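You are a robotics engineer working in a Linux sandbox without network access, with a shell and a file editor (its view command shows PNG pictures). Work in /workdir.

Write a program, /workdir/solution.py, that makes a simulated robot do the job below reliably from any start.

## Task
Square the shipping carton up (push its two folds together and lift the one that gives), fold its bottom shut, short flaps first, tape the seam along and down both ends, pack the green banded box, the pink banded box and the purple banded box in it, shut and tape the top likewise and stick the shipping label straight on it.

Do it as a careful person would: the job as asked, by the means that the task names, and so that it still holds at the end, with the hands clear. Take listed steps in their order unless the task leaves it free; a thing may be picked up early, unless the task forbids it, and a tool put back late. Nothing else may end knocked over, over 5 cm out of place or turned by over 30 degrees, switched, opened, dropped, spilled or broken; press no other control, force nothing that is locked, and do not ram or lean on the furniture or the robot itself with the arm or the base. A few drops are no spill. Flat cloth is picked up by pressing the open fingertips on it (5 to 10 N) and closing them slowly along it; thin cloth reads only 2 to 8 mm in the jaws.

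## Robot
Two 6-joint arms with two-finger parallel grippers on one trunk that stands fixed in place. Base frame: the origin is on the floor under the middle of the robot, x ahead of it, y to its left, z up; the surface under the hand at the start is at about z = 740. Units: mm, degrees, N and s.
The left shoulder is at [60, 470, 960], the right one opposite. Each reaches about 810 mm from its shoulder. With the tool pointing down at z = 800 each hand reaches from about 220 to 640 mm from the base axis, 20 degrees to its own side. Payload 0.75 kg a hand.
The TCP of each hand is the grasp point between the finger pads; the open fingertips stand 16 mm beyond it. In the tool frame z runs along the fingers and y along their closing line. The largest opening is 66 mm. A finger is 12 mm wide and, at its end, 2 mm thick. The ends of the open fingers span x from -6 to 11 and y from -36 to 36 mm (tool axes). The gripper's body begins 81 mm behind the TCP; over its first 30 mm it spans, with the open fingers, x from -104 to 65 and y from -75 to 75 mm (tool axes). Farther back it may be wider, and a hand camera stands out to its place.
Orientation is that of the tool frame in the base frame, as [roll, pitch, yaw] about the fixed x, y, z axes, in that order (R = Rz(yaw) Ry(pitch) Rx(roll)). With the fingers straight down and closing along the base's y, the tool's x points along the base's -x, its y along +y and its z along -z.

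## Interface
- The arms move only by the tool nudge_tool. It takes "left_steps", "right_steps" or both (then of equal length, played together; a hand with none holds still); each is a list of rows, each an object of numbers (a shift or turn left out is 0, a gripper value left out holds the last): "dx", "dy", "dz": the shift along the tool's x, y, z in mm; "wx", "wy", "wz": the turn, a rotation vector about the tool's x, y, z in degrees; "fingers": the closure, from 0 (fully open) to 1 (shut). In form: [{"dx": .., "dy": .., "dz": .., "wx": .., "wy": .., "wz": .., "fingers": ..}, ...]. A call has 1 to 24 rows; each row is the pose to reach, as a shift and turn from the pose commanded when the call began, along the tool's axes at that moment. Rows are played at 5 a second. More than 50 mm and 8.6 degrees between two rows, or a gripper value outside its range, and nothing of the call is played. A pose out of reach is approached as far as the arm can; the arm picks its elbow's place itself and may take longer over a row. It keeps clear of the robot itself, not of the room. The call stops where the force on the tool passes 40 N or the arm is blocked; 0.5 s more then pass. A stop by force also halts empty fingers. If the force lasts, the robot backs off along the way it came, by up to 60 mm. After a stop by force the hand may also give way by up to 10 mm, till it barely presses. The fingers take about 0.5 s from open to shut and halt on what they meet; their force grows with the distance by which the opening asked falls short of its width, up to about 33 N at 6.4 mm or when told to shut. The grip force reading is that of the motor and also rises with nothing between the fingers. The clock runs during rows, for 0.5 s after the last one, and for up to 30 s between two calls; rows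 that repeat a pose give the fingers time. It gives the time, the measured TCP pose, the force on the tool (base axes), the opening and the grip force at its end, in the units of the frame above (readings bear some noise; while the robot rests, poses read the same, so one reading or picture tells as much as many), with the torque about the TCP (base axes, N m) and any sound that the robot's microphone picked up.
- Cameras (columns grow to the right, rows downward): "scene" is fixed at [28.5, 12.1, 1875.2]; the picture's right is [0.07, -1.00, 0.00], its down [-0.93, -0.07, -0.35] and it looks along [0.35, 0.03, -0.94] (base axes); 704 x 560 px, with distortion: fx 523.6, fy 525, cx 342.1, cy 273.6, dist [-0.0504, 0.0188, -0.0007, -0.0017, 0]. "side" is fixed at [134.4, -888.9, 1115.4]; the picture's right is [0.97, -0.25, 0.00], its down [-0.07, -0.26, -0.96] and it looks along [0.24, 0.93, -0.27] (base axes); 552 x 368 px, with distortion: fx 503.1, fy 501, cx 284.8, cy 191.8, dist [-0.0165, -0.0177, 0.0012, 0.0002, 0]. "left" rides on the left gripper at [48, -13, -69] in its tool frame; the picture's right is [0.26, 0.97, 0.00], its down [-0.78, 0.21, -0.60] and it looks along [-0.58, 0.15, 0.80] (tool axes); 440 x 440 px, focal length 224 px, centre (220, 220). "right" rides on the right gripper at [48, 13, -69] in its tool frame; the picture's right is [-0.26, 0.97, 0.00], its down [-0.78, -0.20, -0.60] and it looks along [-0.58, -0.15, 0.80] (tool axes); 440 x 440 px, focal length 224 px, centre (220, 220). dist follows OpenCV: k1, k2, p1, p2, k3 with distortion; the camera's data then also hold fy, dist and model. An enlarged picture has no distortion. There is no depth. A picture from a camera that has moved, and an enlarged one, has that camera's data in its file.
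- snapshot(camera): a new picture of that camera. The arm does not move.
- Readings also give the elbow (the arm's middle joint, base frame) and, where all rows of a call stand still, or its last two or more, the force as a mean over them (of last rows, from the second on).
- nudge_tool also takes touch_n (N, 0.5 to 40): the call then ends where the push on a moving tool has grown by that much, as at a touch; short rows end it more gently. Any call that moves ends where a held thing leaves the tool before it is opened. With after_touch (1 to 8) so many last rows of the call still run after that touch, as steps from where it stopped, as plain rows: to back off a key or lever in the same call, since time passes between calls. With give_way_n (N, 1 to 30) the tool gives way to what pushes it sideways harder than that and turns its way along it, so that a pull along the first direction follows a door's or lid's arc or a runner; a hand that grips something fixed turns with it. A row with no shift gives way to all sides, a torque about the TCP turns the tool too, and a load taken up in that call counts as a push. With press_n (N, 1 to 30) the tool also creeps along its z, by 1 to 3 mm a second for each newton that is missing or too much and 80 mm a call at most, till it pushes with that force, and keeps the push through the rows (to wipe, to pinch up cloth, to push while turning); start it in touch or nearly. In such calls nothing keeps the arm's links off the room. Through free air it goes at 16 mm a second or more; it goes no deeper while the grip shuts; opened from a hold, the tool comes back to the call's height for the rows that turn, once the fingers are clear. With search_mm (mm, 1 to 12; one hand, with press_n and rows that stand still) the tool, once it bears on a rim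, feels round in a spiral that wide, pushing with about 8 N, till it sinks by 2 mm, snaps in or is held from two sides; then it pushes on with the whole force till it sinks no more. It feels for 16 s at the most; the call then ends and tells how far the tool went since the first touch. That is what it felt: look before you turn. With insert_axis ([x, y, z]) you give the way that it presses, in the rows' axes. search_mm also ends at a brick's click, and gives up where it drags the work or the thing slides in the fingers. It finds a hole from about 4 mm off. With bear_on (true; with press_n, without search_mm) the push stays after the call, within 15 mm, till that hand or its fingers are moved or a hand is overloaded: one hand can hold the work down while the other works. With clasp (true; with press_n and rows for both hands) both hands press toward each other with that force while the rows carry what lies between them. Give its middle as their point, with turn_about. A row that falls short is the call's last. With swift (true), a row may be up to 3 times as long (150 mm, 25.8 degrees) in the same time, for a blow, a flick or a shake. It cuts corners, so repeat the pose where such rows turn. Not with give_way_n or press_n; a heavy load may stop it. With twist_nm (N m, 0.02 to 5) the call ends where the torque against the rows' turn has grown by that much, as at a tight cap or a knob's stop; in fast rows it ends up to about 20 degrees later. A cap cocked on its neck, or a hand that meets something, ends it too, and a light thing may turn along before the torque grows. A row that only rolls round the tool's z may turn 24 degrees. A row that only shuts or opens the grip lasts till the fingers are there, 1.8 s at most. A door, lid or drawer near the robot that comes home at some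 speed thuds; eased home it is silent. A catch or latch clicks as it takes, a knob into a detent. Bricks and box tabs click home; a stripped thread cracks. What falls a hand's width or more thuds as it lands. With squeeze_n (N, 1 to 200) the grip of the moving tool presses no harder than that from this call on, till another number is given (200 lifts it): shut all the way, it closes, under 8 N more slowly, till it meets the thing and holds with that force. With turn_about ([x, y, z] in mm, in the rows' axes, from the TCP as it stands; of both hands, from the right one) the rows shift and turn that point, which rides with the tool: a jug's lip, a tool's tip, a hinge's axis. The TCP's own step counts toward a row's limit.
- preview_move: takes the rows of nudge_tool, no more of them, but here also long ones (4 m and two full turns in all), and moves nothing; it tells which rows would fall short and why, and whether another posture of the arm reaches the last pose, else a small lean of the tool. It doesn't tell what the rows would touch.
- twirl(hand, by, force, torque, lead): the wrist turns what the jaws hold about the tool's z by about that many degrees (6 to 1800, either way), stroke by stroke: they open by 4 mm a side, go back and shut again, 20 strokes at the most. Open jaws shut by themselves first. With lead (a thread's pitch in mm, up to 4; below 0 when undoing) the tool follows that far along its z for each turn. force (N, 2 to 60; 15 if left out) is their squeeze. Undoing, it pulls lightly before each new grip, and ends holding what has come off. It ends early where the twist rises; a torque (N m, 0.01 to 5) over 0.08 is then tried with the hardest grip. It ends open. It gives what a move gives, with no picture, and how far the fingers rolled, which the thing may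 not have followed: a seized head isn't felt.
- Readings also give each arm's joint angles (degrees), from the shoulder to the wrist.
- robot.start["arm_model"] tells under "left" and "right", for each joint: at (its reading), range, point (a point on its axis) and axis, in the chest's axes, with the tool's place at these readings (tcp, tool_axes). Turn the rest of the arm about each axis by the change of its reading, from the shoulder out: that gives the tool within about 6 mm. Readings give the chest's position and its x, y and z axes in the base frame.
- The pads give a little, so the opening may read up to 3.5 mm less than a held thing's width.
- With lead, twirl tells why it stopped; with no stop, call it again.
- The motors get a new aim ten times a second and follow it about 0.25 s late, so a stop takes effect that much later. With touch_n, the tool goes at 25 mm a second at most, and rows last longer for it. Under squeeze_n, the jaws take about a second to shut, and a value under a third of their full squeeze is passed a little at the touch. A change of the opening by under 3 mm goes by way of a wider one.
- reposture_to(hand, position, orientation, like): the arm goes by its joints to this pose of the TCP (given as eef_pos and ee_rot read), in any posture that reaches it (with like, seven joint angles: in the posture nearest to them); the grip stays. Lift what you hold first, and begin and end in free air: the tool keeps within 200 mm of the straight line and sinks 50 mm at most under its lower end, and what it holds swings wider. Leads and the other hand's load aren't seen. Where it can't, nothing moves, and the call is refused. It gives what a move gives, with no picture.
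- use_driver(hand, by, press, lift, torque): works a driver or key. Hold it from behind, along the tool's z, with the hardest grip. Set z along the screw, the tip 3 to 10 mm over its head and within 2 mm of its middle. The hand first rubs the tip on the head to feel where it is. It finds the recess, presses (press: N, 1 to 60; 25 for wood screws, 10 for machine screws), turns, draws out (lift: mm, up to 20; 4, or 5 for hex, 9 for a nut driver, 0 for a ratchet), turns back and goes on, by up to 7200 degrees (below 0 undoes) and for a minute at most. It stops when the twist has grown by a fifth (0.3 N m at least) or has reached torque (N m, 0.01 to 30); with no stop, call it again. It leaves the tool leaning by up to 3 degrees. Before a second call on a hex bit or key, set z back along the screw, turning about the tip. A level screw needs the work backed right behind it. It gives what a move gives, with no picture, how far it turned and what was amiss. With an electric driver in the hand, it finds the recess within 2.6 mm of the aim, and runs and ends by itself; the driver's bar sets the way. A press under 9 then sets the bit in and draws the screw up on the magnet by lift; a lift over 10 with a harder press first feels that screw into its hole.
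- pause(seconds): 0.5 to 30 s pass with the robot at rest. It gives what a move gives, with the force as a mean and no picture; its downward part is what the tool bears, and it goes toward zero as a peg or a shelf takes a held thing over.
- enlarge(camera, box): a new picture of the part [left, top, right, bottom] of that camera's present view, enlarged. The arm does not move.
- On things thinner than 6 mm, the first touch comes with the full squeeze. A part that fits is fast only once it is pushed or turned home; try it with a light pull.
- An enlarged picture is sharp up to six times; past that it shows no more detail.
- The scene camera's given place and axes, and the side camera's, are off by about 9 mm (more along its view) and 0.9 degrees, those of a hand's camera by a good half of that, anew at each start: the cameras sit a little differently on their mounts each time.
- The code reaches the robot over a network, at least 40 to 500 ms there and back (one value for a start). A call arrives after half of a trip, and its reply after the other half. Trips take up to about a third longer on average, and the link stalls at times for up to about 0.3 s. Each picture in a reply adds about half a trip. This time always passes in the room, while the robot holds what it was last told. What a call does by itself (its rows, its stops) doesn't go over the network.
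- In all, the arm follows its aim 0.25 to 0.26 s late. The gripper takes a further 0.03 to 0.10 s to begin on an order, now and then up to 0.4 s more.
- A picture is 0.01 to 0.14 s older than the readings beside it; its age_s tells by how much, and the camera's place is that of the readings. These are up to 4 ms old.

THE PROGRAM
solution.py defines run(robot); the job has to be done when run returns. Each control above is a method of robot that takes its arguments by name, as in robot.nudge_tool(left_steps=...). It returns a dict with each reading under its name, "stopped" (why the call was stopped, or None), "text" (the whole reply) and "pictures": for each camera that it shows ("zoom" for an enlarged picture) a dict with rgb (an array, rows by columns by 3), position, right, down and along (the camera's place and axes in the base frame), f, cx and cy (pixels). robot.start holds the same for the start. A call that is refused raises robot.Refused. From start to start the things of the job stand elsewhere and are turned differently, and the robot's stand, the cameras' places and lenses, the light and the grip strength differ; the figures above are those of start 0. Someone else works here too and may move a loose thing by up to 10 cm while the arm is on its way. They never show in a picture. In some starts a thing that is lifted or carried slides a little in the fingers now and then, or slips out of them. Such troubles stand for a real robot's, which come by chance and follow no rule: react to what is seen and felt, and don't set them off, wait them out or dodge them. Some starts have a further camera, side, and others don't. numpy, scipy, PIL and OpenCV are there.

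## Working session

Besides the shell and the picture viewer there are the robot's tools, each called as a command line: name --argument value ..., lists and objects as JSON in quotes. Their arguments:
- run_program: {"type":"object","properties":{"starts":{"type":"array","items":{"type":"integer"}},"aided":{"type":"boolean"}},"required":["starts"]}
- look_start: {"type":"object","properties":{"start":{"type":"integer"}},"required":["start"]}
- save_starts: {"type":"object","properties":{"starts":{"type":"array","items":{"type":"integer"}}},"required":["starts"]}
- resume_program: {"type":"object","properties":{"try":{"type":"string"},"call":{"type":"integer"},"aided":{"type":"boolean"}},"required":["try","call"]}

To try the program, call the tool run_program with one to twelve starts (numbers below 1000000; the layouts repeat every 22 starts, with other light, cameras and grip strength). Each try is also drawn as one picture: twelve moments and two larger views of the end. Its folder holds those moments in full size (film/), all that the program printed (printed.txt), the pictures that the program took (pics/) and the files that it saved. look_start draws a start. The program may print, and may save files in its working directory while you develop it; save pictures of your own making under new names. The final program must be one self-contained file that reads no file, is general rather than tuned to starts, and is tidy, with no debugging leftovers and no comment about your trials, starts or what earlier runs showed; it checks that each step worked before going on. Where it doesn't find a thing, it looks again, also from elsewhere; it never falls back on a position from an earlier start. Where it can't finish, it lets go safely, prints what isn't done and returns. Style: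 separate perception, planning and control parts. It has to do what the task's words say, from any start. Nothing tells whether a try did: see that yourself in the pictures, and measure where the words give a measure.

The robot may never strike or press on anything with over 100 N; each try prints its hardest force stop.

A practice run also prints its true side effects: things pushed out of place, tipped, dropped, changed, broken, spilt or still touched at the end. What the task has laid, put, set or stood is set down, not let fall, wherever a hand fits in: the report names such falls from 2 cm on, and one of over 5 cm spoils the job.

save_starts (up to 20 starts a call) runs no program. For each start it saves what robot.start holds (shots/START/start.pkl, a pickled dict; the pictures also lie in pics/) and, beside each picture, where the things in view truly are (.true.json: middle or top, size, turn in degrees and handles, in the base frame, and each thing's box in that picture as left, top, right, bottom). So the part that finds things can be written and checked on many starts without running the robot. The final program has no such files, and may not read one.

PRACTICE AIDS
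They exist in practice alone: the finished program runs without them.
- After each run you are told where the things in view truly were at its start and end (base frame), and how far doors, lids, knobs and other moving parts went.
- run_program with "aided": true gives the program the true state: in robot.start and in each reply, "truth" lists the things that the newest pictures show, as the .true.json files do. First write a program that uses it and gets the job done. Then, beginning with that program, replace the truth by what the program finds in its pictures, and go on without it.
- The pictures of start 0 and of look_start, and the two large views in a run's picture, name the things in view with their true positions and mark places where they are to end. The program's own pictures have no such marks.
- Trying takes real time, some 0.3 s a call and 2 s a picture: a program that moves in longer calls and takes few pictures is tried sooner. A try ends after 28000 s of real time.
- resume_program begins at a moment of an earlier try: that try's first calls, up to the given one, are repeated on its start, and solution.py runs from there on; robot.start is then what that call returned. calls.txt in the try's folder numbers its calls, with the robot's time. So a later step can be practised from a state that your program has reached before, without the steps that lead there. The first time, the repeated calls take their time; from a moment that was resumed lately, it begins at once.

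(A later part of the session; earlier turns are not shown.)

```bash
cd /workdir && cat src/f_job.py
```

```text
# ---------------------------------------------------------------------------
# Control: the steps of the job
# ---------------------------------------------------------------------------
def named(pair):
    return dict(zip(HANDS, pair))


def shifted(pair, left, right):
    return pair[0].shifted(left), pair[1].shifted(right)


class Job:
    """What is known of the table, and the steps. Each step begins by looking, so that it can be tried again."""

    def __init__(self, robot):
        self.motion = Motion(robot)
        self.eyes = Eyes(self.motion)
        self.left, self.right = self.motion.left, self.motion.right
        self.carton, self.place = SLEEVE, None              # the carton's state, and its (x, y, azimuth, shear)
        self.things = {}                                    # the (x, y, azimuth) of what has yet to be handled
        self.squaring_spot, self.aside = None, 0.0
        self.gun_grip, self.face = None, None               # while the gun is held, and while it is at the carton
        self.held_box = None                                # its colour and the grip on it

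    def steps(self):
        return [("gauging the arms", self.calibrate),
                ("finding the boxes, the tape gun and the label", self.take_stock),
                ("squaring the carton up", self.square),
                ("standing it on end", self.stand),
                ("folding the bottom shut", self.fold_bottom),
                ("taping the bottom", self.seal),
                ("turning the carton over", self.turn_over),
                *[("packing the %s banded box" % colour, partial(self.pack, colour)) for colour in SLOTS],
                ("folding the top shut", self.fold_top),
                ("taping the top", self.seal),
                ("sticking the label on", self.label)]

    def persist(self, step, tries=4):
        """Try a step till it works, letting go after each setback; gives the last setback if it never does."""
        for _ in range(tries):
            try:
                return step()
            except (Trouble, self.motion.robot.Refused) as trouble:
                setback = str(trouble)
                log('>> SETBACK', setback)
            self.let_go()
        return setback

    def let_go(self):
        """Put back what is held and take the hands out of the way, as far as each of these can be done."""
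        for move in (self.leave_seam, self.put_gun_back, self.put_box_back, self.back_off, self.rest):
            try:
                move()
            except (Trouble, self.motion.robot.Refused) as trouble:
                print("While letting go:", trouble)

    def back_off(self):
        ways = {}
        for hand, arm in self.motion.arms.items():
            arm.load = 0.0
            back = arm.pose.shifted(arm.pose.R @ Z * -25 * (arm.tip[2] > 840))
            ways[hand] = [arm.pose, back, eased(hand, back.shifted(Z * np.clip(1070 - arm.tip[2], 0, 200)))]
        self.gun_grip = self.face = self.held_box = None
        self.motion.move(**ways, step=15, free=False)

    def rest(self):
        self.motion.travel(**REST)

    # -- Looking
    def calibrate(self):
        """Look at the flat carton from many sides to learn how the arms and cameras differ from their stated build."""
        motion, eyes = self.motion, self.eyes
        motion.travel(0, **REST)
        seen = locate(eyes.scene((400, 40, TABLE), 420), flat_carton, (410, 40, 90), (30, 30, 5), 190, 60)
        if not seen.sure(0.3):
            motion.travel(**TUCKED)
            seen = locate(eyes.scene((400, 40, TABLE), 520), flat_carton, (410, 40, 90), (30, 30, 5), 280, 88)
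            self.rest()
        if not seen.sure(0.3):
            raise Trouble("the flat carton is not to be seen")
        middle, shots = vec(*seen.numbers[:2], TABLE + 30), []
        for hand in HANDS:
            for *angles, distance in CALIBRATION_VIEWS[hand]:
                pose = looking_at(middle, aim(*angles), eyes.mounts[hand], distance)
                if motion.arms[hand].margin(pose) > 5:
                    motion.travel(**{hand: pose})
                    shots.append(HandShot(hand, eyes.hand(hand), motion.arms[hand].angles, eyes.mounts[hand]))
            motion.travel(**{hand: REST[hand]})
        scene = eyes.scene(middle, 280)
        again = locate(scene, flat_carton, seen.numbers, (30, 30, 5), 126, 32)
        if apart(again.numbers, seen.numbers) > 8:
            raise Trouble("the carton moved while it was looked at")
        flat, scene_error, errors, fitting = calibrate(scene, shots, again.numbers)
        log('>> cal', flat, '%.2f'%fitting, len(shots))
        if fitting < 0.75:
            raise Trouble("the cameras do not agree")
        self.place, eyes.scene_error = np.r_[flat, FLAT_SHEAR], scene_error
        for hand, (base, offset, mount) in errors.items():
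            motion.arms[hand].correct(base, offset)
            eyes.mounts[hand] = nudged(eyes.mounts[hand], mount)

    def take_stock(self):
        self.survey(STRETCHES)
        self.squaring_spot, self.aside = squaring_place(obstacles(self.things))
        log('>> target', self.squaring_spot)

    def survey(self, names):
        """Find these things with the scene camera, or else with the nearer hand's camera from above."""
        def spot(name, view):
            seen = locate_thing(view, name, *STRETCHES[name], 48)
            log('>>     spot', name, seen.numbers, '%.2f %.2f' % (seen.in_sight, seen.fitting))
            if seen.sure():
                self.things[name] = seen.numbers
            return seen.sure()

        def middle(name):
            return vec(*STRETCHES[name][0][:2], 800)
        self.motion.travel(0, **TUCKED)
        views = {side: self.eyes.scene((470, side * 390, 790), 320) for side in {np.sign(middle(name)[1]) for name in names}}
        missing = [name for name in names if not spot(name, views[np.sign(middle(name)[1])])]
        self.rest()
        for name in missing:
            hand = "left" if name in SLOTS else "right"
            for azimuth in (-30, 0, -60):
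                self.motion.travel(**{hand: looking_at(middle(name), aim(SIDE[hand] * azimuth, 50), self.eyes.mounts[hand], 330)})
                if spot(name, self.eyes.hand(hand)):
                    break
            else:
                raise Trouble("the %s is not to be seen" % TITLES[name])
            self.rest()

    def home_in(self, hand, name, viewpoint):
        """Measure a thing's place with a hand's camera, and follow it if it is not where it was seen before."""
        for _ in range(4):
            before = self.things[name]
            self.motion.travel(**{hand: viewpoint(before)})
            seen = locate_thing(self.eyes.hand(hand), name, before, 42, 12)
            log('>>     homed', before, seen.numbers, '%.2f %.2f' % (seen.in_sight, seen.fitting))
            if seen.sure(0.3, 0.6):
                self.things[name] = seen.numbers
                if apart(seen.numbers, before) < 20:
                    return seen.numbers
            else:
                self.rest()
                self.survey([name])
        raise Trouble("the %s is not to be made out" % TITLES[name])

    def sight_carton(self, shift, turn, view=None):
        view = view or self.eyes.scene(self.carton.pose(self.place).p, 260 + shift)
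        seen = locate_carton(view, self.carton, self.place, shift, turn)
        log('>>     seen', seen.numbers, '%.2f %.2f' % (seen.in_sight, seen.fitting))
        return seen

    def find_carton(self):
        """Measure the carton's place, near where it was left or farther off, else from a hand; gives its frame."""
        def sightings():
            yield self.sight_carton(21, 8)
            yield self.sight_carton(126, 32)
            for hand, arm in self.motion.arms.items():
                if not arm.load and arm.goal.gap(REST[hand])[0] < 10:
                    yield self.sight_carton(126, 32, self.eyes.hand(hand))
        for seen in sightings():
            if seen.sure(0.3):
                self.place = seen.numbers
                return self.carton.pose(self.place)
        raise Trouble("the carton is not to be seen as it should be")

    def check_carton(self):
        """With the hands near it, make sure that the carton has not moved, unless they hide it; gives its frame."""
        seen = self.sight_carton(21, 4)
        if seen.in_sight > 0.3:
            if seen.fitting < 0.45 or apart(seen.numbers, self.place) > 18:
                raise Trouble("the carton has moved")
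            if seen.sure(0.5, 0.7):
                self.place = seen.numbers
        return self.carton.pose(self.place)

    def close_on(self, approach):
        """Take both hands along approach(frame of the carton), a list of pairs; gives the frame."""
        self.motion.travel(**named(approach(self.carton.pose(self.place))[0]))
        pose = self.check_carton()
        self.motion.together(approach(pose)[1:])
        self.motion.settle(HANDS, 2)
        return pose

    # -- Moving the carton
    def bring(self, target, within=22):
        """Find the carton and, if it is not there, take it to an (x, y, azimuth); gives its frame."""
        for _ in range(3):
            pose = self.find_carton()
            if apart(self.place, target) < within:
                return pose
            (self.drag if self.carton is SLEEVE else self.carry)(target)
        pose = self.find_carton()
        if apart(self.place, target) > 2 * within:
            raise Trouble("the carton cannot be brought into place")
        return pose

    def drag(self, target):
        """Slide the flat carton. The touch on it shows the fingertips' true height, which pictures tell least well."""
        motion = self.motion
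        self.close_on(lambda _: [on_flat(self.place, lift=130), on_flat(self.place, lift=12)])
        for hand, shift in motion.bear(**named(on_flat(self.place, 7))).items():
            arm = motion.arms[hand]
            log('>> met', hand, shift[2])
            arm.correct(arm.base.shifted(-shift), arm.offset)
            self.eyes.mounts[hand] = self.eyes.mounts[hand].shifted(shift @ arm.pose.R)
        motion.together(dragging(self.place, target, obstacles(self.things), 6), step=10, free=False)
        self.place = np.r_[target, FLAT_SHEAR]
        motion.together([on_flat(target, 6), on_flat(target, lift=8)], step=4, free=False)
        motion.together([on_flat(target, lift=130)])

    def carry(self, target):
        """Take the standing carton between the fingertips to an (x, y, azimuth); with goods in, it is only eased along."""
        motion = self.motion
        force, lift = (6, 10) if all(colour in self.things for colour in SLOTS) else (9, 4)
        pose = self.close_on(lambda pose: [carrying(pose, out=38, lift=55), carrying(pose, out=22)])
        self.place = np.r_[target, self.place[3]]
        end = self.carton.pose(self.place)
        motion.together([carrying(pose), carrying(pose, force)], step=5, free=False)
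        motion.together([carrying(pose.toward(end, t), force, lift=lift) for t in np.linspace(0, 1, 5)],
                        step=10, turn=4, free=False)
        lags = np.zeros((2, 3))
        for _ in range(3):                                  # the soft arms trail where the carton rubs on the table
            errors = ([arm.error for arm in motion.arms.values()] + lags) @ np.outer(end.R[:, 1], end.R[:, 1])
            if np.abs(errors).max() < 4:
                break
            lags -= errors
            motion.together([shifted(carrying(end, force, lift=lift), *lags)], step=4, free=False)
        motion.together([shifted(carrying(end, force, lift=-3), *lags), carrying(end, lift=-3)], step=4, free=False)
        motion.together([carrying(end, out=25)], step=8, free=False)
        motion.together([carrying(end, out=38, lift=55)])
        self.rest()

    def turn(self, turn, after, target, force):
        """Turn the carton between the hands into another state and set it down at an (x, y, azimuth)."""
        motion = self.motion
        pose = self.close_on(lambda pose: [turn.hands(pose, 0, out=45, lift=110), turn.hands(pose, 0, out=22)])
        self.carton, self.place = after, np.r_[target, 180 - self.place[3]]
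        end = after.pose(self.place)
        motion.together([turn.hands(pose, 0), turn.hands(pose, 0, force)], step=5, free=False)
        motion.together(turn.path(pose, end, force), step=10, turn=5, free=False)
        motion.together([turn.hands(end, -1, force, lift=-3), turn.hands(end, -1, lift=-3)], step=4, free=False)
        motion.together([turn.hands(end, -1, out=25)], step=8, free=False)
        motion.together([turn.hands(end, -1, out=45, lift=130)])
        self.rest()

    def stand(self):
        if self.carton is SLEEVE:
            self.find_carton()
            self.turn(STAND_UP, Carton(OPEN, OPEN), FOLDING_PLACE, 7)
        self.find_carton()

    def turn_over(self):
        if self.carton.upper == SHUT:
            self.bring(TURNING_PLACE)
            self.turn(TURN_OVER, Carton(OPEN, SHUT), TURNED_PLACE, 8)
        self.find_carton()

    # -- Squaring
    def open_sleeve(self):
        """Push the folds together and raise the right one till the walls part."""
        motion, heights, bias = self.motion, Squaring.HEIGHTS, 0.0
        self.find_carton()
        self.drag(self.squaring_spot)
        for _ in range(5):
            self.bring(self.squaring_spot, 13)
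            self.close_on(lambda _: [Squaring(self.place, self.aside).at_folds({h: TABLE + z for h in HANDS}, 9)
                                     for z in (140, 25)])
            plan = Squaring(self.place, self.aside)
            met = motion.bear(**named(plan.beside_folds(8)))
            log('>> table', *met.values())
            table = {h: met[h][2] - (BOARDS - TABLE) * (met[h][2] > 3) for h in HANDS}
            wanted = {h: heights[h] + table[h] + bias * (h == "right") for h in HANDS}
            outcome = self.raise_fold(plan, wanted)
            if outcome == "open":
                return plan
            bias += -1.2 if outcome == "slipped" else 1.2
            motion.together([plan.at_folds(wanted, 0, 1, 12 * (outcome == "slipped"))], step=6, free=False)
            motion.together([plan.at_folds({h: TABLE + z for h in HANDS}, 9) for z in (25, 140)], step=10, free=False)
        raise Trouble("the carton does not open")

    def raise_fold(self, plan, wanted):
        motion, heights = self.motion, dict(wanted)
        for _ in range(3):
            motion.together([shifted(plan.at_folds(heights, 8), Z * 8, Z * 8), plan.at_folds(heights, 8),
                             plan.at_folds(heights, 0, 3)], step=4, free=False)
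            errors = {h: motion.arms[h].tip[2] - wanted[h] for h in HANDS}
            log('>> height', wanted, errors)
            if abs(errors["right"]) < 0.8 and abs(errors["left"]) < 1.5:
                break
            heights = {h: heights[h] - errors[h] for h in HANDS}
< truncated lines 295-384 >
...tep=20, free=False)
        motion.move(right=on_near_flap(pose, 58, 4), step=6, free=False)
        loose = on_left_flap(pose, 96, 0, 2, 70, 60)
        back = loose.shifted(loose.pose.R @ Z * -45)
        motion.move(left=[on_left_flap(pose, 96, 0, 0, 70, 34), Stop(on_left_flap(pose, 96, 0, 0, 70, 46).pose)], step=8, free=False)
        motion.move(left=[on_left_flap(pose, 96, 0, 0, 70, 48), loose, back, back.shifted(along * 60)], step=8, free=False)
        motion.move(right=[on_near_flap(pose, *step) for step in ((65, 4.5), (75, 4.5), (90, 4.5), (90, 12))],
                    step=8, free=False)
        far = on_far_flap(pose, 0, gap=25)
        motion.move(left=[far.shifted(along * 150), far])
        motion.settle(["left"], 2)
        motion.move(left=[on_far_flap(pose, angle, 4.5) for angle in range(0, 91, 15)], step=8, free=False)
        self.crease_longs(pose, 10)

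    # -- Taping
    def seal(self):
        """Tape the upper end's seam, and put the gun back."""
        self.bring(TAPING_PLACE)
        self.take_gun()
        self.tape()
        self.leave_seam()
        self.put_gun_back()
        self.rest()

    def take_gun(self):
        motion, arm = self.motion, self.right
        for height in (170, 80):
            gun = gun_frame(self.home_in("right", "gun",
                                         lambda place: Stop((gun_frame(place) @ GUN_GRIP).shifted(Z * height), 0.3)))
        motion.move(right=(gun @ GUN_GRIP).shifted(Z * 50))
        motion.settle(["right"])
        motion.move(right=gun @ GUN_GRIP, step=10)
        width = motion.grip("right", 1)
        log('>> gun width', width, motion.reply['right_grip_force'])
        if not 16 < width < 28:
            motion.grip("right", 0.2)
            raise Trouble("the tape gun's handle was missed")
        self.gun_grip = Pose(gun.inverse() @ arm.pose.p * (1, 0, 1) + Y * GUN_GRIP.p[1], GUN_GRIP.R)
        gun = arm.pose @ self.gun_grip.inverse()
        pivot, air = raising_gun(gun_frame((*gun.p[:2], heading(gun.R[:, 0]))), self.gun_grip)
        arm.load, arm.load_at = 2.0, np.zeros(3)
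        motion.move(right=pivot, step=12, turn=4, free=False)
        arm.load, arm.load_at = GUN_WEIGHT, self.gun_grip.inverse() @ GUN_CENTRE
        motion.move(right=air, step=15, turn=5)

    def put_gun_back(self):
        motion, arm = self.motion, self.right
        if self.gun_grip is None or arm.width < 12:
            return
        pivot, air = raising_gun(gun_frame(self.things["gun"]), self.gun_grip, 4)
        motion.move(right=[air, pivot[-1].shifted(Z * 8)], step=15, turn=5)
        motion.settle(["right"], 3)
        arm.load, arm.load_at = 2.0, np.zeros(3)
        motion.move(right=pivot[::-1], step=12, turn=4, free=False)
        arm.load, self.gun_grip = 0.0, None
        motion.move(right=[pivot[0].shifted(Z * -2)] * 2, free=False)
        motion.grip("right", 0.2)
        back = pivot[0].shifted(pivot[0].R @ Z * -30 + Z * 15)
        motion.move(right=back, step=12)
        motion.move(right=back.shifted(Z * 110))

    def roll(self, *stops, step=5):
        self.motion.move(right=list(stops), step=step, turn=4, free=False)
        if self.right.width < 12:
            raise Trouble("the tape gun slipped out of the fingers")

    def lay_tape(self, face, start, end, out=None):
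        """Roll along a face, again and harder till the tape is heard to take; gives how far out the face was met.

        `out` is given where the roller is on the face already.
        """
        motion, first, self.face = self.motion, len(self.motion.sounds), face
        for again, force in enumerate(face.forces):
            if out is None:
                self.roll(face.roller(start, 15))
                motion.settle(["right"], 2.5, 3)
                out = 0.0
            out += motion.bear(2 if face.side else 1, right=face.roller(start, out, force))["right"] @ face.normal
            if face.side > 0:
                self.roll(face.roller(start - 22, out, force), step=3)
            if self.right.error[2] > 20:                    # caught on the rim
                start, left_at = start - 10, start
            else:
                self.roll(face.roller(end, out, force), step=3 if face.side else 5)
                left_at, rips = end, motion.sounds[first:].count("rip")
                log('>> tape', face.side, end, 'out %.0f' % out, self.right.error @ face.pose.R, self.right.width, ''.join(s[0] for s in motion.sounds[first:]))
                if rips >= 2 or (rips and again and not face.side):
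                    return out
            self.roll(face.roller(left_at, 15))
            out = None
        raise Trouble("the tape does not take")

    def tape(self):
        """Roll the tape up one end, along the seam and down the other end while the left hand holds the flaps down."""
        motion, pose = self.motion, self.find_carton()
        if apart(self.place, TAPING_PLACE) > 44:
            raise Trouble("the carton has moved")

        def gun_at(*where, **aside):
            return rolling(pose, self.gun_grip, *where, **aside)
        motion.move(right=gun_at(-195, 80, -10, y=60), step=15, turn=5)
        self.face = Face(pose, self.gun_grip, -1)
        motion.travel(left=astride_seam(pose, 95))
        pose = self.check_carton()
        motion.settle(["left"], 2)
        motion.move(left=[astride_seam(pose, 32, 3), astride_seam(pose, 3, 8)], step=8, free=False)
        top = motion.bear(left=astride_seam(pose, 0, 18))["left"][2]
        log('>> top', top)
        if top > 15:
            raise Trouble("the flaps do not lie flat")
        first, lid, last = (Face(pose, self.gun_grip, side) for side in (-1, 0, 1))
        motion.move(right=[gun_at(-165, 40, -30), first.roller(13, 15)], step=15, turn=5)
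        self.lay_tape(first, 13, 58)
        self.roll(first.roller(62, 2), gun_at(-136, 83, -45), lid.roller(-104, 10), step=4)
        out = motion.bear(1, right=lid.roller(-104, 2, lid.forces[0]))["right"][2] + 2
        out = self.lay_tape(lid, -104, -55, out)
        self.carton = Carton(SHUT, self.carton.lower)
        motion.move(left=[astride_seam(pose, top), astride_seam(pose, 40), beside_seam(pose, 31)], free=False)
        motion.bear(left=beside_seam(pose, top, 18))
        for start, end in ((-55, 0), (0, 56), (56, 112)):
            out = self.lay_tape(lid, start, end, out)
        self.roll(lid.roller(116, out + 2), gun_at(126, ON_TOP + out + 4, 45), gun_at(146, ON_TOP + out, 62),
                  last.roller(62, 15))
        self.lay_tape(last, 49, 8)

    def leave_seam(self):
        """Lift the gun off the carton, which snaps the tape, and then the left hand."""
        motion, face = self.motion, self.face
        if face is None or self.right.width < 12:
            return
        pose, roller, self.face = face.pose, self.right.aim, None
        off = Stop(roller.pose.shifted(face.normal * 24 + Z * 8), at=roller.at)
        x = (pose.inverse() @ (off.pose @ off.at))[0]
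        self.roll(off, rolling(pose, self.gun_grip, x, 120, np.interp(x, (-160, 160), (-20, 30))), step=10)
        motion.move(right=rolling(pose, self.gun_grip, min(x, -60), 120, -3))
        motion.move(left=[self.left.pose, self.left.pose.shifted(Z * 70)], free=False)
        motion.travel(left=REST["left"])
        motion.move(right=rolling(pose, self.gun_grip, -195, 120, -10, 40), step=15, turn=5)

    # -- Packing
    def pack(self, colour):
        if colour in self.things:
            self.bring(PACKING_PLACE, 26)
            self.take_box(colour)
            self.lower_box(SLOTS[colour])
            del self.things[colour]
            self.motion.travel(left=REST["left"])
        pose = self.find_carton()
        view = self.eyes.scene(pose.p, 220)
        _, unlike = spot_box(view, colour, pose @ slot_frame(SLOTS[colour]).p, 35, TABLE + 2 * CARD + BOX[2])
        log('>> packed', _, unlike)

    def take_box(self, colour):
        motion, arm = self.motion, self.left
        place = self.home_in("left", colour, lambda place: Stop(over_box(place, 70), 0))
        grasp = box_grasp(box_frame(place))
        motion.move(left=grasp.shifted((Z - grasp.R @ Y * grasp.R[2, 1]) * 35))
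        motion.settle(["left"])
        motion.move(left=grasp, step=8)
        motion.settle(["left"], 2, 1)
        width = motion.grip("left", 1)
        log('>> box width', width, motion.reply['left_grip_force'])
        if not 48 < width < 60:
            motion.grip("left", 0)
            raise Trouble("the %s was missed" % TITLES[colour])
        self.held_box = colour, BOX_GRIP
        arm.load, arm.load_at = BOX_WEIGHT, BOX_GRIP.inverse() @ (Z * BOX[2] / 2)
        motion.move(left=[over_box(place, 20), over_box(place, 135)], step=20, free=False)

    def check_box(self):
        """Measure how the box sits in the fingers now; gives the grip."""
        colour, grip = self.held_box
        seen = locate_held_box(self.eyes.hand("left"), self.left.pose, grip)
        log('>> held', seen.numbers, '%.2f %.2f' % (seen.in_sight, seen.fitting))
        if self.left.width < 45:
            raise Trouble("the %s slipped out of the fingers" % TITLES[colour])
        if seen.sure(0.25, 0.6):
            self.held_box = colour, slid(grip, seen.numbers)
        return self.held_box[1]

    def lower_box(self, slot):
        """Take the box past the flaps into its slot, looking at it on the way, and lift it again if it catches."""
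        motion, arm, pose = self.motion, self.left, self.find_carton()
        if apart(self.place, PACKING_PLACE) > 52:
            raise Trouble("the carton has moved")

        def at(*where, **how):
            return in_slot(pose, self.held_box[1], slot, *where, **how)
        motion.move(left=[Pose(OVER_THE_TABLE, at(0).R), at(224, 15, 12, 0)], turn=8)
        pose = self.check_carton()
        self.check_box()
        motion.move(left=at(222, 15, 12, 0))
        motion.settle(["left"], 2)
        motion.move(left=[at(190, 15, 12, 0), at(185, 15, -6, 0), at(178, 0, -6, 0)], step=8, turn=4, free=False)
        for height, tilt in ((135, 10), (85, 15), (12, 15)):
            self.check_box()
            motion.move(left=at(height, tilt=tilt), step=12, free=False)
            log('>> down', height, arm.error)
            if arm.error[2] > 8:
                raise Trouble("the box catches on the carton")
        self.check_box()
        self.release_box(at(-3))
        back = arm.goal.shifted(arm.goal.R @ Z * -30)
        motion.move(left=[back, back.shifted(Z * 120)], step=12)

    def release_box(self, pose):
        self.left.load = 0.0
        self.motion.move(left=[pose] * 2, step=5, free=False)
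        self.motion.grip("left", 0)
        self.held_box = None

    def put_box_back(self):
        motion, arm = self.motion, self.left
        if self.held_box is None or arm.width < 45:
            return
        colour, grip = self.held_box
        place = self.things[colour]
        if np.linalg.norm(arm.pose.p[:2] - place[:2]) > 60:
            upright = level(0, 0, 0, heading(arm.pose.R[:2, 1]) - 90).R @ grip.R
            motion.move(left=[Pose((*arm.pose.p[:2], max(arm.pose.p[2], OVER_THE_TABLE[2])), upright),
                              Pose(OVER_THE_TABLE, upright), over_box(place, 135)], step=12, free=False)
        grasp = box_grasp(box_frame(place)) @ BOX_GRIP.inverse() @ self.check_box()
        motion.move(left=grasp.shifted(Z * 15), step=15)
        self.release_box(grasp.shifted(Z * -3))
        motion.move(left=over_box(place, 70), step=12)

    # -- Labelling
    def label(self):
        if "label" in self.things:
            self.bring(TAPING_PLACE, 35)
            self.take_label()
            self.stick_label()
        spot = self.find_carton() @ LABEL_PLACE
        wanted = vec(*spot.p[:2], heading(spot.R[:, 0]))
        seen = locate(self.eyes.scene(spot.p, 150), standing_on(spot.p[2], LABEL_FACE), wanted, (20, 20, 10), 42, 24, BLUE)
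        log('>> label', spot.inverse() @ vec(*seen.numbers[:2], spot.p[2]), seen.numbers[2] - wanted[2], '%.2f %.2f' % (seen.in_sight, seen.fitting))
        if not seen.sure():
            raise Trouble("the label is not on the carton")
        self.things.pop("label", None)
        if abs(seen.numbers[2] - wanted[2]) > 8:
            raise Trouble("the label sits askew")

    def take_label(self):
        motion = self.motion
        label = label_frame(self.home_in("right", "label",
                                         lambda place: Stop(label_frame(place) @ tip_at((-20, 0, 90), aim(0, 70, 90)), 0.45)))
        pinch = pinching(label, PINCH, 0, 34, 36).pose
        before = pinch.shifted(label.R @ vec(-26, 0, 9))
        motion.travel(right=before.shifted(label.R @ vec(20, 0, 70)))
        motion.move(right=before)
        motion.settle(["right"])
        motion.move(right=pinch, step=8)
        motion.settle(["right"])
        log('>> label width', motion.grip("right", 1))
        motion.move(right=[pinch.shifted(Z * 35), pinch.shifted(vec(-20, 0, 100))], step=6, free=False)
        self.eyes.hand("right")
        motion.travel(right=tip_at((450, -380, 1010), aim(14, 65, 90)))

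    def stick_label(self):
        """Lay the label's free end down first, dab it, let go and dab the rest."""
        motion = self.motion

        def dab(x):
            motion.move(left=dabbing(spot, x, 12), step=10, free=False)
            motion.bear(left=dabbing(spot, x, 0, 6))

        def lift(x):
            motion.move(left=[dabbing(spot, x, 0), dabbing(spot, x, 12)], step=8, free=False)
        motion.move(right=tip_at((450, -250, 1000), aim(80, 55, 90)), turn=8)
        spot = self.find_carton() @ LABEL_PLACE
        motion.move(right=pinching(spot, -22, 110, 32, 0), turn=8)
        spot = self.find_carton() @ LABEL_PLACE
        motion.move(right=pinching(spot, -20, 80, 32, 0))
        motion.settle(["right"])
        self.eyes.hand("right")
        motion.move(right=[pinching(spot, *stop, 0) for stop in ((-19, 58, 32), (-30, 42, 30), (-42, 22, 27), (-47, 8, 25))],
                    step=5, free=False)
        motion.travel(left=dabbing(spot, 35, 50))
        dab(35)
        lift(35)
        dab(0)
        motion.move(right=[pinching(spot, -47, 12, 25, 8), pinching(spot, -47, 16, 25, 16)], step=3, free=False)
        motion.move(right=pinching(spot, -100, 16, 25, 16), step=4, free=False)
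        motion.move(right=pinching(spot, -100, 30, 35, 16).shifted(vec(0, -90, 70)))
        lift(0)
        for x in (-25, -48):
            dab(x)
            lift(x)
        motion.move(left=dabbing(spot, -48, 70))
        self.rest()


def run(robot):
    job = Job(robot)
    steps = job.steps()
    for index, (words, step) in enumerate(steps):
        setback = job.persist(step)
        if setback:
            print("Stopped while %s: %s." % (words, setback))
            print("Not done: %s." % "; ".join(words for words, _ in steps[index:]))
            return
    print("The carton is packed, taped and labelled.")
```

```bash
cd /workdir && sed -n 293,386p src/f_job.py; cat tmp/t5.py; cat sm.sh lg.sh; ls exp
```

```text
                break
            heights = {h: heights[h] - errors[h] for h in HANDS}
        for rise, force in ((0, 7), (20, 9), (45, 11), (70, 12), (70, 15), (90, 18), (100, 20)):
            motion.together([plan.at_folds(heights, 0, force, rise)], step=6, turn=3, free=False)
            span = np.linalg.norm(self.left.tip - self.right.tip)
            log('>> rise', rise, force, 'span %.1f' % span)
            if span < 400 - rise / 3:
                return "slipped"
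            if span < 405 and rise >= 45:
                return "open"
        return "stiff"

    def square(self):
        """Open the sleeve and bend it past square for as long as it takes to stay so."""
        motion, plan = self.motion, self.open_sleeve()
        motion.together([plan.opened(*step) for step in ((35, 7), (44, 6), (53, 5), (62, 4), (75, 3), (90, 3))],
                        step=10, turn=4, free=False)
        for seconds in (22, 8, 8):
            self.place = np.r_[plan.END, 82]
            motion.together([plan.opened(angle, 3) for angle in range(90, 141, 10)], step=10, turn=4, free=False)
            motion.wait(seconds)
            motion.together([plan.opened(angle, 2) for angle in (130, 120, 110, 100)]
                            + [plan.opened(92, 0), plan.opened(92, 0, 20)], step=10, turn=4, free=False)
            self.find_carton()
            if self.place[3] > 78:
                motion.together([shifted(plan.opened(92, 0, 30), Z * 170, Z * 40)])
                return
        raise Trouble("the carton does not stay square")

    # -- Folding
    def fold_bottom(self):
        if self.carton.upper != SPRUNG:
            self.bring(FOLDING_PLACE, 26)
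            self.fold_bottom_shorts()
            self.bring(FOLDING_PLACE, 30)
            self.fold_bottom_longs()
        self.find_carton()

    def fold_bottom_shorts(self):
        """Bend the short flaps of the empty carton so far in that they stay level."""
        motion = self.motion
        pose = self.close_on(lambda pose: [on_short_flaps(pose, 0, gap=gap) for gap in (75, 32)])
        motion.together([on_short_flaps(pose, angle, np.interp(angle, (0, 90), (2, 4)))
                         for angle in np.linspace(0, 151, 11)], step=8, free=False)
        motion.wait(24)
        motion.together([on_short_flaps(pose, angle, 1, reach=34) for angle in (120, 100)]
                        + [on_short_flaps(pose, 70, reach=50), on_short_flaps(pose, 25, gap=30)], step=10, free=False)
        motion.together([on_short_flaps(pose, 10, gap=75)])
        self.carton, self.place[3] = Carton(SHORTS_IN, self.carton.lower), 90
        self.rest()

    def fold_bottom_longs(self):
        def approach(pose):
            pair, along = on_long_flaps(pose, 0, gap=30), pose.R @ X
            return [shifted(pair, along * 150, along * -190), pair]
        pose = self.close_on(approach)
        self.motion.together([on_long_flaps(pose, angle, 4.5) for angle in range(0, 91, 15)], step=8, free=False)
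        self.crease_longs(pose, 18)

    def crease_longs(self, pose, seconds):
        """Keep the long flaps down so long that they stay well folded, and let go."""
        motion, along = self.motion, pose.R @ X
        motion.wait(seconds)
        clear = on_long_flaps(pose, 45, gap=30)
        motion.together([on_long_flaps(pose, 80, 1), on_long_flaps(pose, 60, 1), on_long_flaps(pose, 45), clear],
                        step=10, free=False)
        motion.together([shifted(clear, along * 150 + Z * 30, along * -170 + Z * 30)])
        self.carton = Carton(SPRUNG, self.carton.lower)
        self.rest()

    def fold_top(self):
        if self.carton.upper != SPRUNG:
            self.bring(PACKING_PLACE, 30)
            self.fold_over_goods()
        self.find_carton()

    def fold_over_goods(self):
        """Over the goods the short flaps cannot be overbent, so they are held down till a long flap lies on them."""
        motion = self.motion

        def on_shorts(pose, angle, force=0.0, gap=0.0):
            return on_left_flap(pose, angle, force, gap), on_right_flap(pose, angle, force, gap)
        pose = self.close_on(lambda pose: [shifted(on_shorts(pose, 0, gap=35), Z * 60 + pose.R @ X * 30, Z * 60),
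                                           on_shorts(pose, 0, gap=35)])
        along = pose.R @ X
        motion.together([on_shorts(pose, angle, 3) for angle in range(0, 61, 15)]
                        + [on_shorts(pose, *step) for step in ((75, 4), (96, 8), (98, 13))], step=8, free=False)
        for roll, width, side_force in ((48, 66, 0), (62, 54, 5), (68, 44, 5), (70, 34, 4)):
            motion.move(left=on_left_flap(pose, 98, 13, 0, roll, width, side_force), step=6, turn=5, free=False)
        near = on_near_flap(pose, 45, gap=25)
        motion.move(right=[on_right_flap(pose, 94, gap=3), on_right_flap(pose, 94, gap=30).shifted(along * -90),
                           pose @ tip_at((-160, 60, 140), aim(0, 62)), near.shifted(along * -70), near], step=20, free=False)
        motion.move(right=on_near_flap(pose, 58, 4), step=6, free=False)
        loose = on_left_flap(pose, 96, 0, 2, 70, 60)
exec(open('/workdir/off.py').read()); sys.path.insert(0,'/workdir'); from tr import *
def layout(s):
    T=truth(s); boxes=[vec(*T[c+' banded box']['centre'][:2],T[c+' banded box']['yaw']) for c in BAND_TONES]; l=T['shipping label']; L=level(*l['centre'][:2],0,l['yaw']+90)
    return boxes,vec(*(L@vec(1,145,0))[:2],l['yaw']+95),vec(*l['centre'][:2],l['yaw']+90)
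def comp(plan):
    o=[]
    for h,s in zip(HANDS,plan.at_folds(plan.HEIGHTS,0,1,90)):
        q=inverse(h,s.pose); J=jacobian(h,q,s.pose@s.at); d=J@((s.push@J)/1000/STIFFNESS); o+=[np.linalg.norm(d)]
    return o
if __name__=='__main__':
  for s in range(22):
    O=obstacles(*layout(s)); t=time.time(); p,asd=squaring_place(O); plan=Squaring(p,asd); hand=skin(hand_solids(0))
    stops=plan.at_folds(plan.HEIGHTS,out=12)+plan.opened(35,0)+plan.opened(60,0)+plan.opened(85,0)
    print(s,p,asd,np.round(comp(plan),1).tolist(),round(min(o.distance(stops[1].pose@vec(11,0,16)-Z*50) for o in O)),[round(min(o.distance(st.pose@hand) for o in O if o.high[2]>746)) for st in stops],round(min(o.distance(skin(flat_carton(p))*[1,1,0]+[0,0,700]) for o in O)),'%.1fs'%(time.time()-t))
#!/bin/bash
# sm.sh run-glob : compact summary
for d in runs/$1; do echo "-- $d"; grep ">>" $d/log.txt | sed 's/^>> *//; s/np.float64//g; s/\(\.[0-9]\)[0-9]\{3,\}/\1/g; s/  */ /g; s/\[ /[/g' | awk '/^====/{st=$2; next} /TROUBLE|!!|heard|wall|again|NOTE|width|rise .*(18|20) /{printf "%s: %s\n", st, substr($0,1,95)}' | grep -v "${2:-XXXX}"; done
#!/bin/bash
# lg.sh run-glob [from-pattern] [to-pattern] [all] : key lines (or all) of runs' logs
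for d in runs/$1; do echo "-- $d"; sed -n "/${2:-====}/,/${3:-XXXX}/p" $d/log.txt | grep "${4:->>}" | sed 's/^>> *//; s/ q .*//; s/ w6[56]\..//; s/np.float64//g; s/\(\.[0-9]\)[0-9]\{3,\}/\1/g; s/  */ /g' | cut -c1-170; done
collect.py
dbg.py
p1.py
p2.py
watch.py
```

```bash
cd /workdir && cat src/d_planning.py
```

```text
# ---------------------------------------------------------------------------
# Planning: where the hands go
# ---------------------------------------------------------------------------
class Stop:
    """A waypoint: a pose, a finger closure, and a push (N) that the point `at` (tool frame) is to exert there."""

    def __init__(self, pose, fingers=None, push=(0, 0, 0), at=(0, 0, TIP)):
        self.pose, self.fingers, self.push, self.at = pose, fingers, np.array(push, float), np.array(at, float)

    def toward(self, other, t):
        return Stop(self.pose.toward(other.pose, t), other.fingers, self.push + (other.push - self.push) * t, other.at)

    def shifted(self, d):
        return Stop(self.pose.shifted(d), self.fingers, self.push, self.at)


SIDE = {"left": 1.0, "right": -1.0}
REST = {h: tip_at((320, s * 320, 1080), aim(-s * 50, 70)) for h, s in SIDE.items()}       # beside the carton
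TUCKED = {h: tip_at((150, s * 190, 1010), aim(-s * 72, 85)) for h, s in SIDE.items()}     # out of the scene camera's way
# Where each thing is looked for first: the middle of a stretch of table, and how far the stretch reaches
STRETCHES = {"green": (vec(490, 440, 0), 220), "pink": (vec(490, 440, 0), 220), "purple": (vec(490, 440, 0), 220),
             "gun": (vec(440, -270, 8), 175), "label": (vec(440, -410, 0), 175)}
# The tool's azimuth, pitch and roll, and the camera's distance, for the views that calibrate each arm
CALIBRATION_VIEWS = {
    "left": ((-100, 30, -150, 340), (-80, 30, 180, 340), (-160, 105, -150, 270), (0, 60, -60, 340),
             (20, 30, 180, 340), (-20, 30, 180, 340), (100, 105, -90, 270), (-120, 75, -30, 270)),
    "right": ((120, 60, 60, 340), (80, 60, -90, 340), (0, 45, 150, 270), (20, 30, 180, 340),
              (0, 30, 180, 340), (-160, 105, 180, 270), (100, 45, 180, 270), (80, 30, 180, 340))}


def looking_at(point, R, mount, distance):
    """The TCP pose with these axes whose camera has the point a little above its picture's middle."""
    return Pose(point - R @ (mount @ (unit((0, -0.25, 1)) * distance)), R)


def closure(width):
    return 1 - width / 66.0


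def eased(hand, pose):
    """A pose, leant toward the shoulder about the fingertips as far as it takes to leave the elbow bent."""
    axis = unit(np.cross(pose.p - SHOULDER[hand], Z))
    for lean in range(0, 40, 2):
        leant = pose.turned(from_rotvec(axis * lean), pose @ (Z * TIP))
        if np.linalg.norm(leant @ (Z * -WRIST) - SHOULDER[hand]) < 575:
            break
    return leant


def touch(frame, point, normal, R, force=0.0, width=0.0):
    """The shut fingertips, or one of the open ones, pressing on a point of a face (all given in a frame)."""
    contact = vec(4.5, width / 2 + 1 if width else 0, TIP)
    clear = np.abs(R.T @ normal) @ vec(6.5, 1 if width else 2, 0)
    return Stop(frame @ Pose(point + normal * clear - R @ contact, R), closure(width), -frame.R @ normal * force, contact)


def flap_spot(out, angle, reach, side, gap=0.0):
    """A point of an upper flap's outer face and its normal; `out` points from the carton's middle to the flap's wall."""
    half, hinge = (HALF_LENGTH, SHORT_HINGE) if out[0] else (HALF_WIDTH, LONG_HINGE)
    normal = out * cos(angle) + Z * sin(angle)
    along = Z * cos(angle) - out * sin(angle)
    return out * (half + CARD / 2) + Z * hinge + along * reach + normal * (CARD / 2 + gap) + np.cross(Z, out) * side, normal


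# -- Squaring
FLAT_HEIGHTS = {"left": 10.4, "right": 13.4}            # of the flat carton's upper face, above the table
TABLE_FRICTION = 0.4


def on_flat(place, force=0.0, lift=0.0):
    """Both fingertips on the flat carton at an (x, y, azimuth)."""
    frame = level(place[0], place[1], TABLE, place[2])
    return tuple(touch(frame, vec(s * 125, 0, FLAT_HEIGHTS[h] + lift), Z, rot_z(-place[2]) @ aim(-s * 90, 75), force)
                 for h, s in SIDE.items())


FLAT_RIM = np.vstack([block(np.linspace(-204, 204, 25), (-149, 149), (TABLE,)),
                      block((-204, 204), np.linspace(-149, 149, 19), (TABLE,))])


def flat_room(places, round_it):
    """How far the flat carton stays from the things round it, at each of these (x, y, azimuth)."""
    rims = np.array([level(x, y, 0, azimuth) @ FLAT_RIM for x, y, azimuth in places])
    return np.min([thing.distance(rims) for thing in round_it], axis=0)


def dragging(start, end, round_it, force):
    """Pairs of waypoints that slide the flat carton past the things round it, against the table's friction."""
    def route(via):
        return np.vstack([np.linspace(start[:3], via, 5), np.linspace(via, end, 5)[1:]])

    def merit(places):
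        length = np.linalg.norm(np.diff(places, axis=0) * (1, 1, 2.5), axis=1).sum()
        return np.minimum(flat_room(places, round_it), 8).sum() - 0.05 * length
    vias = (start[:3] + end) / 2 + block(range(-40, 41, 20), range(-40, 41, 20), (-12, -6, 0, 6, 12))
    pairs = [on_flat(place, force) for place in max(map(route, vias), key=merit)]
    for before, after in zip(pairs, pairs[1:]):
        for a, b in zip(before, after):
            way = b.pose.p - a.pose.p
            b.push += TABLE_FRICTION * force * way / (np.linalg.norm(way) + 1)
    return pairs[1:]


class Squaring:
    """The fingertips at the two folds of a flat carton, `aside` toward the robot from their middles.

    Lengths run from the middle of the wall that stays down.
    """

    LEFT_FOLD, RIGHT_FOLD = 126.0, -287.0
    END = vec(378, -10, 90)             # where the carton is slid to while it opens
    HEIGHTS = {"left": TABLE + 3.5, "right": TABLE + 8.3}

    def __init__(self, place, aside):
        self.frame, self.aside = level(place[0], place[1], 0, place[2]) @ Pose((HALF_WIDTH, 0, 0)), aside

    def finger(self, hand, along, height, pitch, push=(0, 0), slid=0.0):
        frame = self.frame.toward(level(*self.END[:2], 0, self.END[2]), slid)
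        pose = frame @ tip_at((along, self.aside, height), aim(90 + 90 * SIDE[hand], pitch))
        return Stop(pose, 1, frame.R @ vec(push[0], 0, push[1]))

    def at_folds(self, heights, out=0.0, force=0.0, rise=0.0):
        """Pushing the folds together, the right one raised by `rise`."""
        span = np.sqrt((self.LEFT_FOLD - self.RIGHT_FOLD) ** 2 - (rise + 7 * (rise > 0)) ** 2)
        pitch = np.interp(rise, (0, 20, 45, 70), (75, 72, 66, 64))
        return (self.finger("left", self.LEFT_FOLD + out, heights["left"], 90, (-force, 0)),
                self.finger("right", self.LEFT_FOLD - span - out, heights["right"] + rise, pitch, (force, 0)))

    def beside_folds(self, force):
        """Pressing on the table just outside the folds."""
        return (self.finger("left", self.LEFT_FOLD + 8, TABLE + 1.2, 90, (0, -force)),
                self.finger("right", self.RIGHT_FOLD - 8, TABLE + 3.3, 75, (0, -force)))

    def opened(self, angle, force, out=0.0):
        """The walls at this angle to each other; past square the carton rolls over its right lower edge."""
        slid = np.interp(angle, (35, 62), (0, 1))
        reach = np.interp(angle, (60, 85), (165, 153))
        left_pitch, right_pitch = np.interp(angle, (40, 75), (88, 46)), np.interp(angle, (30, 88), (64, 60))
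        roll = max(0, angle - 92)
        wall = angle - roll
        edge = vec(-HALF_LENGTH, TABLE + 4)
        above = 11 * cos(left_pitch) + np.interp(angle, (40, 62), (-2, 1.5))
        left = edge + 2 * HALF_LENGTH * vec(cos(roll), sin(roll)) + (4 + out, above + out)
        off = 4 * vec(sin(wall), cos(wall)) if reach < 160 else vec(3, 0)
        right = edge + reach * vec(-cos(wall), sin(wall)) - off - (out, 0)
        push = unit(right - left) * force
        return self.finger("left", *left, left_pitch, push, slid), self.finger("right", *right, right_pitch, -push, slid)


def skin(solids):
    """Corners of the solids and points between them."""
    return np.vstack([(solid[:, None] + solid[None]).reshape(-1, 3) / 2 for solid in solids])


def squaring_place(round_it):
    """The flat carton's place and the hands' `aside` that leave most room, near the middle between the arms."""
    hand = np.unique(skin(hand_solids(0)).round(), axis=0)
    tall = [thing for thing in round_it if thing.high[2] > BOARDS]
    places = block(range(358, 419, 10), range(0, 71, 5), range(78, 103, 3))
    frames = [level(x, y, 0, azimuth) for x, y, azimuth in places]
    offside = 0.03 * np.hypot(places[:, 0] - 378, places[:, 1] - 30) + 0.1 * abs(places[:, 2] - 90)
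    levers = np.array([max((frame.inverse() @ shoulder)[1] for shoulder in SHOULDER.values()) for frame in frames])
    beside_carton = flat_room(places, round_it) + 2

    def room(points, things):
        points = np.array([frame @ points for frame in frames])
        return np.min([thing.distance(points) for thing in things], axis=0)

    def merit(aside):
        plan = Squaring((0, 0, 0), aside)
        left, right = (stop.pose @ hand for stop in plan.at_folds(plan.HEIGHTS, out=9))
        fingertip = right[right[:, 2] < BOARDS + 6] - Z * 50
        tightest = np.min([room(left, tall) + 6, room(right, tall) + 4, room(fingertip, round_it) + 8, beside_carton], axis=0)
        # The waists are the softest joints, so the line of the push has to pass near both shoulders
        return np.minimum(tightest, 16) - offside - 0.2 * np.maximum(levers - aside - 345, 0) - 0.02 * abs(aside - 20)
    asides = (0, 20, 40)
    merits = np.array([merit(aside) for aside in asides])
    which, where = np.unravel_index(merits.argmax(), merits.shape)
    return places[where], asides[which]


# -- Moving the carton between the hands
FOLDING_PLACE, PACKING_PLACE, TAPING_PLACE = vec(368, 20, 90), vec(360, 95, 90), vec(355, -25, 148)
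TURNING_PLACE, TURNED_PLACE = vec(375, 25, 90), vec(365, 10, 90)
END_WALL = HALF_LENGTH + CARD + 1


def carrying(pose, force=0.0, out=0.0, lift=0.0):
    """The shut fingertips on the short walls of the standing carton, so high that the hands pass over open flaps."""
    turn = (heading(pose.R[:, 0]), (90, 148))
    axes = {"left": aim(np.interp(*turn, (-90, -52)), 58), "right": aim(np.interp(*turn, (90, 113)), 53)}
    return tuple(Stop(eased(h, tip_at(pose @ vec(s * (END_WALL + out), 0, 42 + lift), axes[h])), 1, -s * force * pose.R[:, 0])
                 for h, s in SIDE.items())


class Turn:
    """A way to turn the carton about its length, with spread fingers on a spot of each short wall.

    The stages tell the angle turned, the height of the carton's middle and the hands' pitch about their fingertips.
    """

    def __init__(self, roll, spot, fingers, stages):
        self.roll, self.spot, self.fingers, self.stages = roll, spot, fingers, stages

    def hands(self, pose, stage, force=0.0, out=0.0, lift=0.0):
        """`pose` is the level frame at the carton's middle."""
        angle, _, pitch = self.stages[stage]
        frame = pose.shifted(Z * lift) @ Pose(R=rot_x(angle))
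        return tuple(Stop(frame @ tip_at((s * (END_WALL + out), *self.spot), rot_x(self.roll) @ aim(90 + 90 * s, pitch)),
                          self.fingers, -s * force * pose.R[:, 0]) for s in SIDE.values())

    def path(self, start, end, force):
        poses = [start.toward(end, (angle / self.stages[-1][0]) ** 2) for angle, _, _ in self.stages]
        return [self.hands(pose, k, force, lift=self.stages[k][1] - pose.p[2]) for k, pose in enumerate(poses)]


# The open sleeve shears at a touch, so the fingers that stand it up are spread across it as well as along it
STAND_UP = Turn(45, (20, 25), 0.1, ((0, 840, 45), (15, 876, 40), (30, 904, 25), (60, 928, -8), (90, 903, -30)))
TURN_OVER = Turn(180, (0, -12), 0.45, ((0, 914, -43), (-10, 935, -40), (-45, 935, -25), (-90, 935, 0), (-135, 935, 25),
                                       (-150, 935, 31), (-170, 870, 38), (-180, 826, 43)))


# -- Folding
def on_short_flaps(pose, angle, force=0.0, gap=0.0, reach=None):
    """Both hands from the robot's side on the short flaps; they follow them well into the empty carton."""
    reach = reach or np.interp(angle, (30, 60, 135), (60, 50, 32))
    R, spread = aim(-90, np.interp(angle, (30, 100), (65, 80))), np.interp(angle, (95, 135), (8, 0))
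    return tuple(touch(pose, *flap_spot(s * X, angle, reach, -s * 8, gap), rot_y(s * spread) @ R, force)
                 for s in SIDE.values())


def on_far_flap(pose, angle, force=0.0, gap=0.0):
    return touch(pose, *flap_spot(-Y, angle, 64, 42, gap), aim(165, 35), force)


def on_near_flap(pose, angle, force=0.0, gap=0.0):
    """On the empty carton it is right opposite the other hand, as the carton would spin between them otherwise."""
    side, R = (35, aim(-50, 62)) if pose.p[2] < TABLE + FLAP else (-42, aim(-35, 45))
    return touch(pose, *flap_spot(Y, angle, 64, side, gap), R, force)


def on_long_flaps(pose, angle, force=0.0, gap=0.0):
    return on_far_flap(pose, angle, force, gap), on_near_flap(pose, angle, force, gap)


def on_left_flap(pose, angle, force=0.0, gap=0.0, roll=0.0, width=66.0, side_force=0.0):
    """One finger of the open left hand on the short flap; rolled, the other finger draws the near long flap in."""
    reach = np.interp(angle, (30, 90), (46, 36))
    stop = touch(pose, *flap_spot(X, angle, reach, 42, gap), aim(180, 30, -roll), force, width)
    return Stop(stop.pose, stop.fingers, stop.push - pose.R @ Y * side_force, stop.at)


def on_right_flap(pose, angle, force=0.0, gap=0.0):
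    return touch(pose, *flap_spot(-X, angle, 46, 25, gap), aim(0, 30), force)


# -- Taping
GUN_GRIP = Pose((-45, -20.5, 26), aim(0, 58, 180))      # the TCP in the gun's frame
GUN_WEIGHT, GUN_CENTRE = 2.6, vec(20, -12, 29)
ON_END, ON_TOP = HALF_LENGTH + CARD + ROLLER_RADIUS, LID + ROLLER_RADIUS     # where the roller's axle runs


def gun_frame(place):
    return level(place[0], place[1], BOARDS, place[2])


def raising_gun(gun, grip, clear=0.0):
    """TCP poses that stand the lying gun up on its nose, and one in the air from which it reaches the carton."""
    gun = gun.turned(rot_z(min(0, 10 - heading(gun.R[:, 0]))), gun.p)       # keeps the wrist from going straight
    nose, azimuth = gun @ NOSE, heading(gun.R[:, 0])

    def held(pitch, yaw, at):
        R = rot_z(yaw) @ rot_y(pitch)
        return Pose(at - R @ NOSE, R) @ grip
    pivot = [held(60 * t, azimuth - (azimuth + 15) * t * t, nose + X * (470 - nose[0]) * t + Z * clear * min(1, 3 * t))
             for t in np.linspace(0, 1, 7)]
    return pivot, held(70, -60, vec(460, nose[1] + 10, BOARDS + 64))


def rolling(pose, grip, x, z, lean, y=0.0):
    """The gun over the carton's seam with its roller at (x, z), the handle leaning back by `lean`."""
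    forward_axis = -(sin(lean) * X + cos(lean) * Z)
    R = np.c_[forward_axis, np.cross(Y, forward_axis), Y]
    return Stop(pose @ Pose(vec(x, y, z) - R @ ROLLER, R) @ grip, at=grip.inverse() @ ROLLER)


class Face:
    """The tape's track on the first end wall (side -1), the lid (0) or the last end wall (1).

    The gun stands as square to it as the table and the robot's plate allow, lest it pry the fingers open.
    """

    def __init__(self, pose, grip, side):
        self.pose, self.grip, self.side = pose, grip, side
        self.normal = pose.R @ (X * side if side else Z)
        self.forces = (5.5, 6.3, 7.0) if side else (10.0, 12.0, 14.0)       # the tape takes from about 4 N on

    def roller(self, along, out=0.0, force=0.0):
        """The roller at a height on a wall or at a length on the lid, `out` from where the face should be."""
        if self.side:
            lean = -62.0 if self.side < 0 else np.interp(self.pose.p[2] + along, (815, 865), (68, 81))
            stop = rolling(self.pose, self.grip, self.side * ON_END, along, lean)
        else:
            stop = rolling(self.pose, self.grip, along, ON_TOP, np.interp(along, (-55, 112), (-3, 18)))
        return Stop(stop.pose.shifted(self.normal * out), None, -self.normal * force, stop.at)


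def astride_seam(pose, height, force=0.0):
    """The open left hand with one finger on each long flap."""
    return Stop(pose @ tip_at((30, 0, LID + 2 + height), aim(180, 55)), 0, -Z * force)


def beside_seam(pose, height, force=0.0):
    return Stop(pose @ tip_at((30, -58, LID + 3 + height), aim(115, 40)), 1, -Z * force)


# -- Packing
BOX_WEIGHT = 2.0
BOX_GRIP = Pose((14, 0, 100), aim(0, 74))       # the TCP in a box's frame
OVER_THE_TABLE = vec(380, 340, 1080)            # the TCP between the boxes and the carton, with a box above the flaps
SLOTS = {"green": -1, "pink": 1, "purple": 0}   # along the carton: the two outer boxes go in first


def box_frame(place):
    """A box's frame, with x the way along it that points away from the left shoulder."""
    outward = heading(place[:2] - SHOULDER["left"][:2])
    return level(place[0], place[1], BOARDS, outward + wrap(place[2] - outward, 180))


def box_grasp(box):
    """The TCP on a standing box; the hand leans a little where the arm would be stretched or near the wall."""
    def strain(pose):
        reach = np.linalg.norm(pose @ (Z * -WRIST) - SHOULDER["left"])
        return max(reach - 585, 0) + max((pose @ np.vstack(hand_solids(66)))[:, 1].max() - 618, 0)
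    poses = [box @ Pose(BOX_GRIP.p, rot_x(lean) @ BOX_GRIP.R) for lean in sorted(range(-8, 9), key=abs)]
    return min(poses, key=strain)


def over_box(place, height):
    return eased("left", box_grasp(box_frame(place)).shifted(Z * height))


def slot_frame(slot, tilt=0.0):
    return level((84 if tilt else 70) * slot, 0, 2 * CARD - LID, -90)


def in_slot(pose, grip, slot, height, dip=0.0, back=0.0, tilt=15.0):
    """A box above its slot. It dips its far corner to pass the flaps, and tilts its foot toward the carton's end."""
    box = Pose((back, 0, height)).turned(rot_y(-dip), vec(back - BOX[0] / 2, 0, height))
    box = box.turned(rot_x(slot * tilt), vec(0, -BOX[1] / 2 * slot, height))
    return pose @ slot_frame(slot, tilt) @ box @ grip


# -- Labelling
LABEL_PLACE = Pose((0, 42, LID))                # on the near long flap, its long side along the seam
PINCH = 20 - LABEL[0] / 2                       # how far from the label's middle the fingertips reach


def label_frame(place):
    return level(place[0], place[1], FEEDER_TOP, place[2])


def pinching(frame, x, z, pitch, width):
    """The fingers, one above the other, at a point over a label's middle line; askew, to spare the wrist's range."""
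    R = aim(0, pitch, 90) @ rot_y(-20)
    return Stop(frame @ Pose(vec(x, 0, z) - R @ vec(4.5, 0, TIP), R), closure(width))


def dabbing(frame, x, height, force=0.0):
    """The half-open left hand on the label."""
    return Stop(touch(frame, vec(x, 0, height), Z, aim(165, 60)).pose, 0.45, -Z * force)
```

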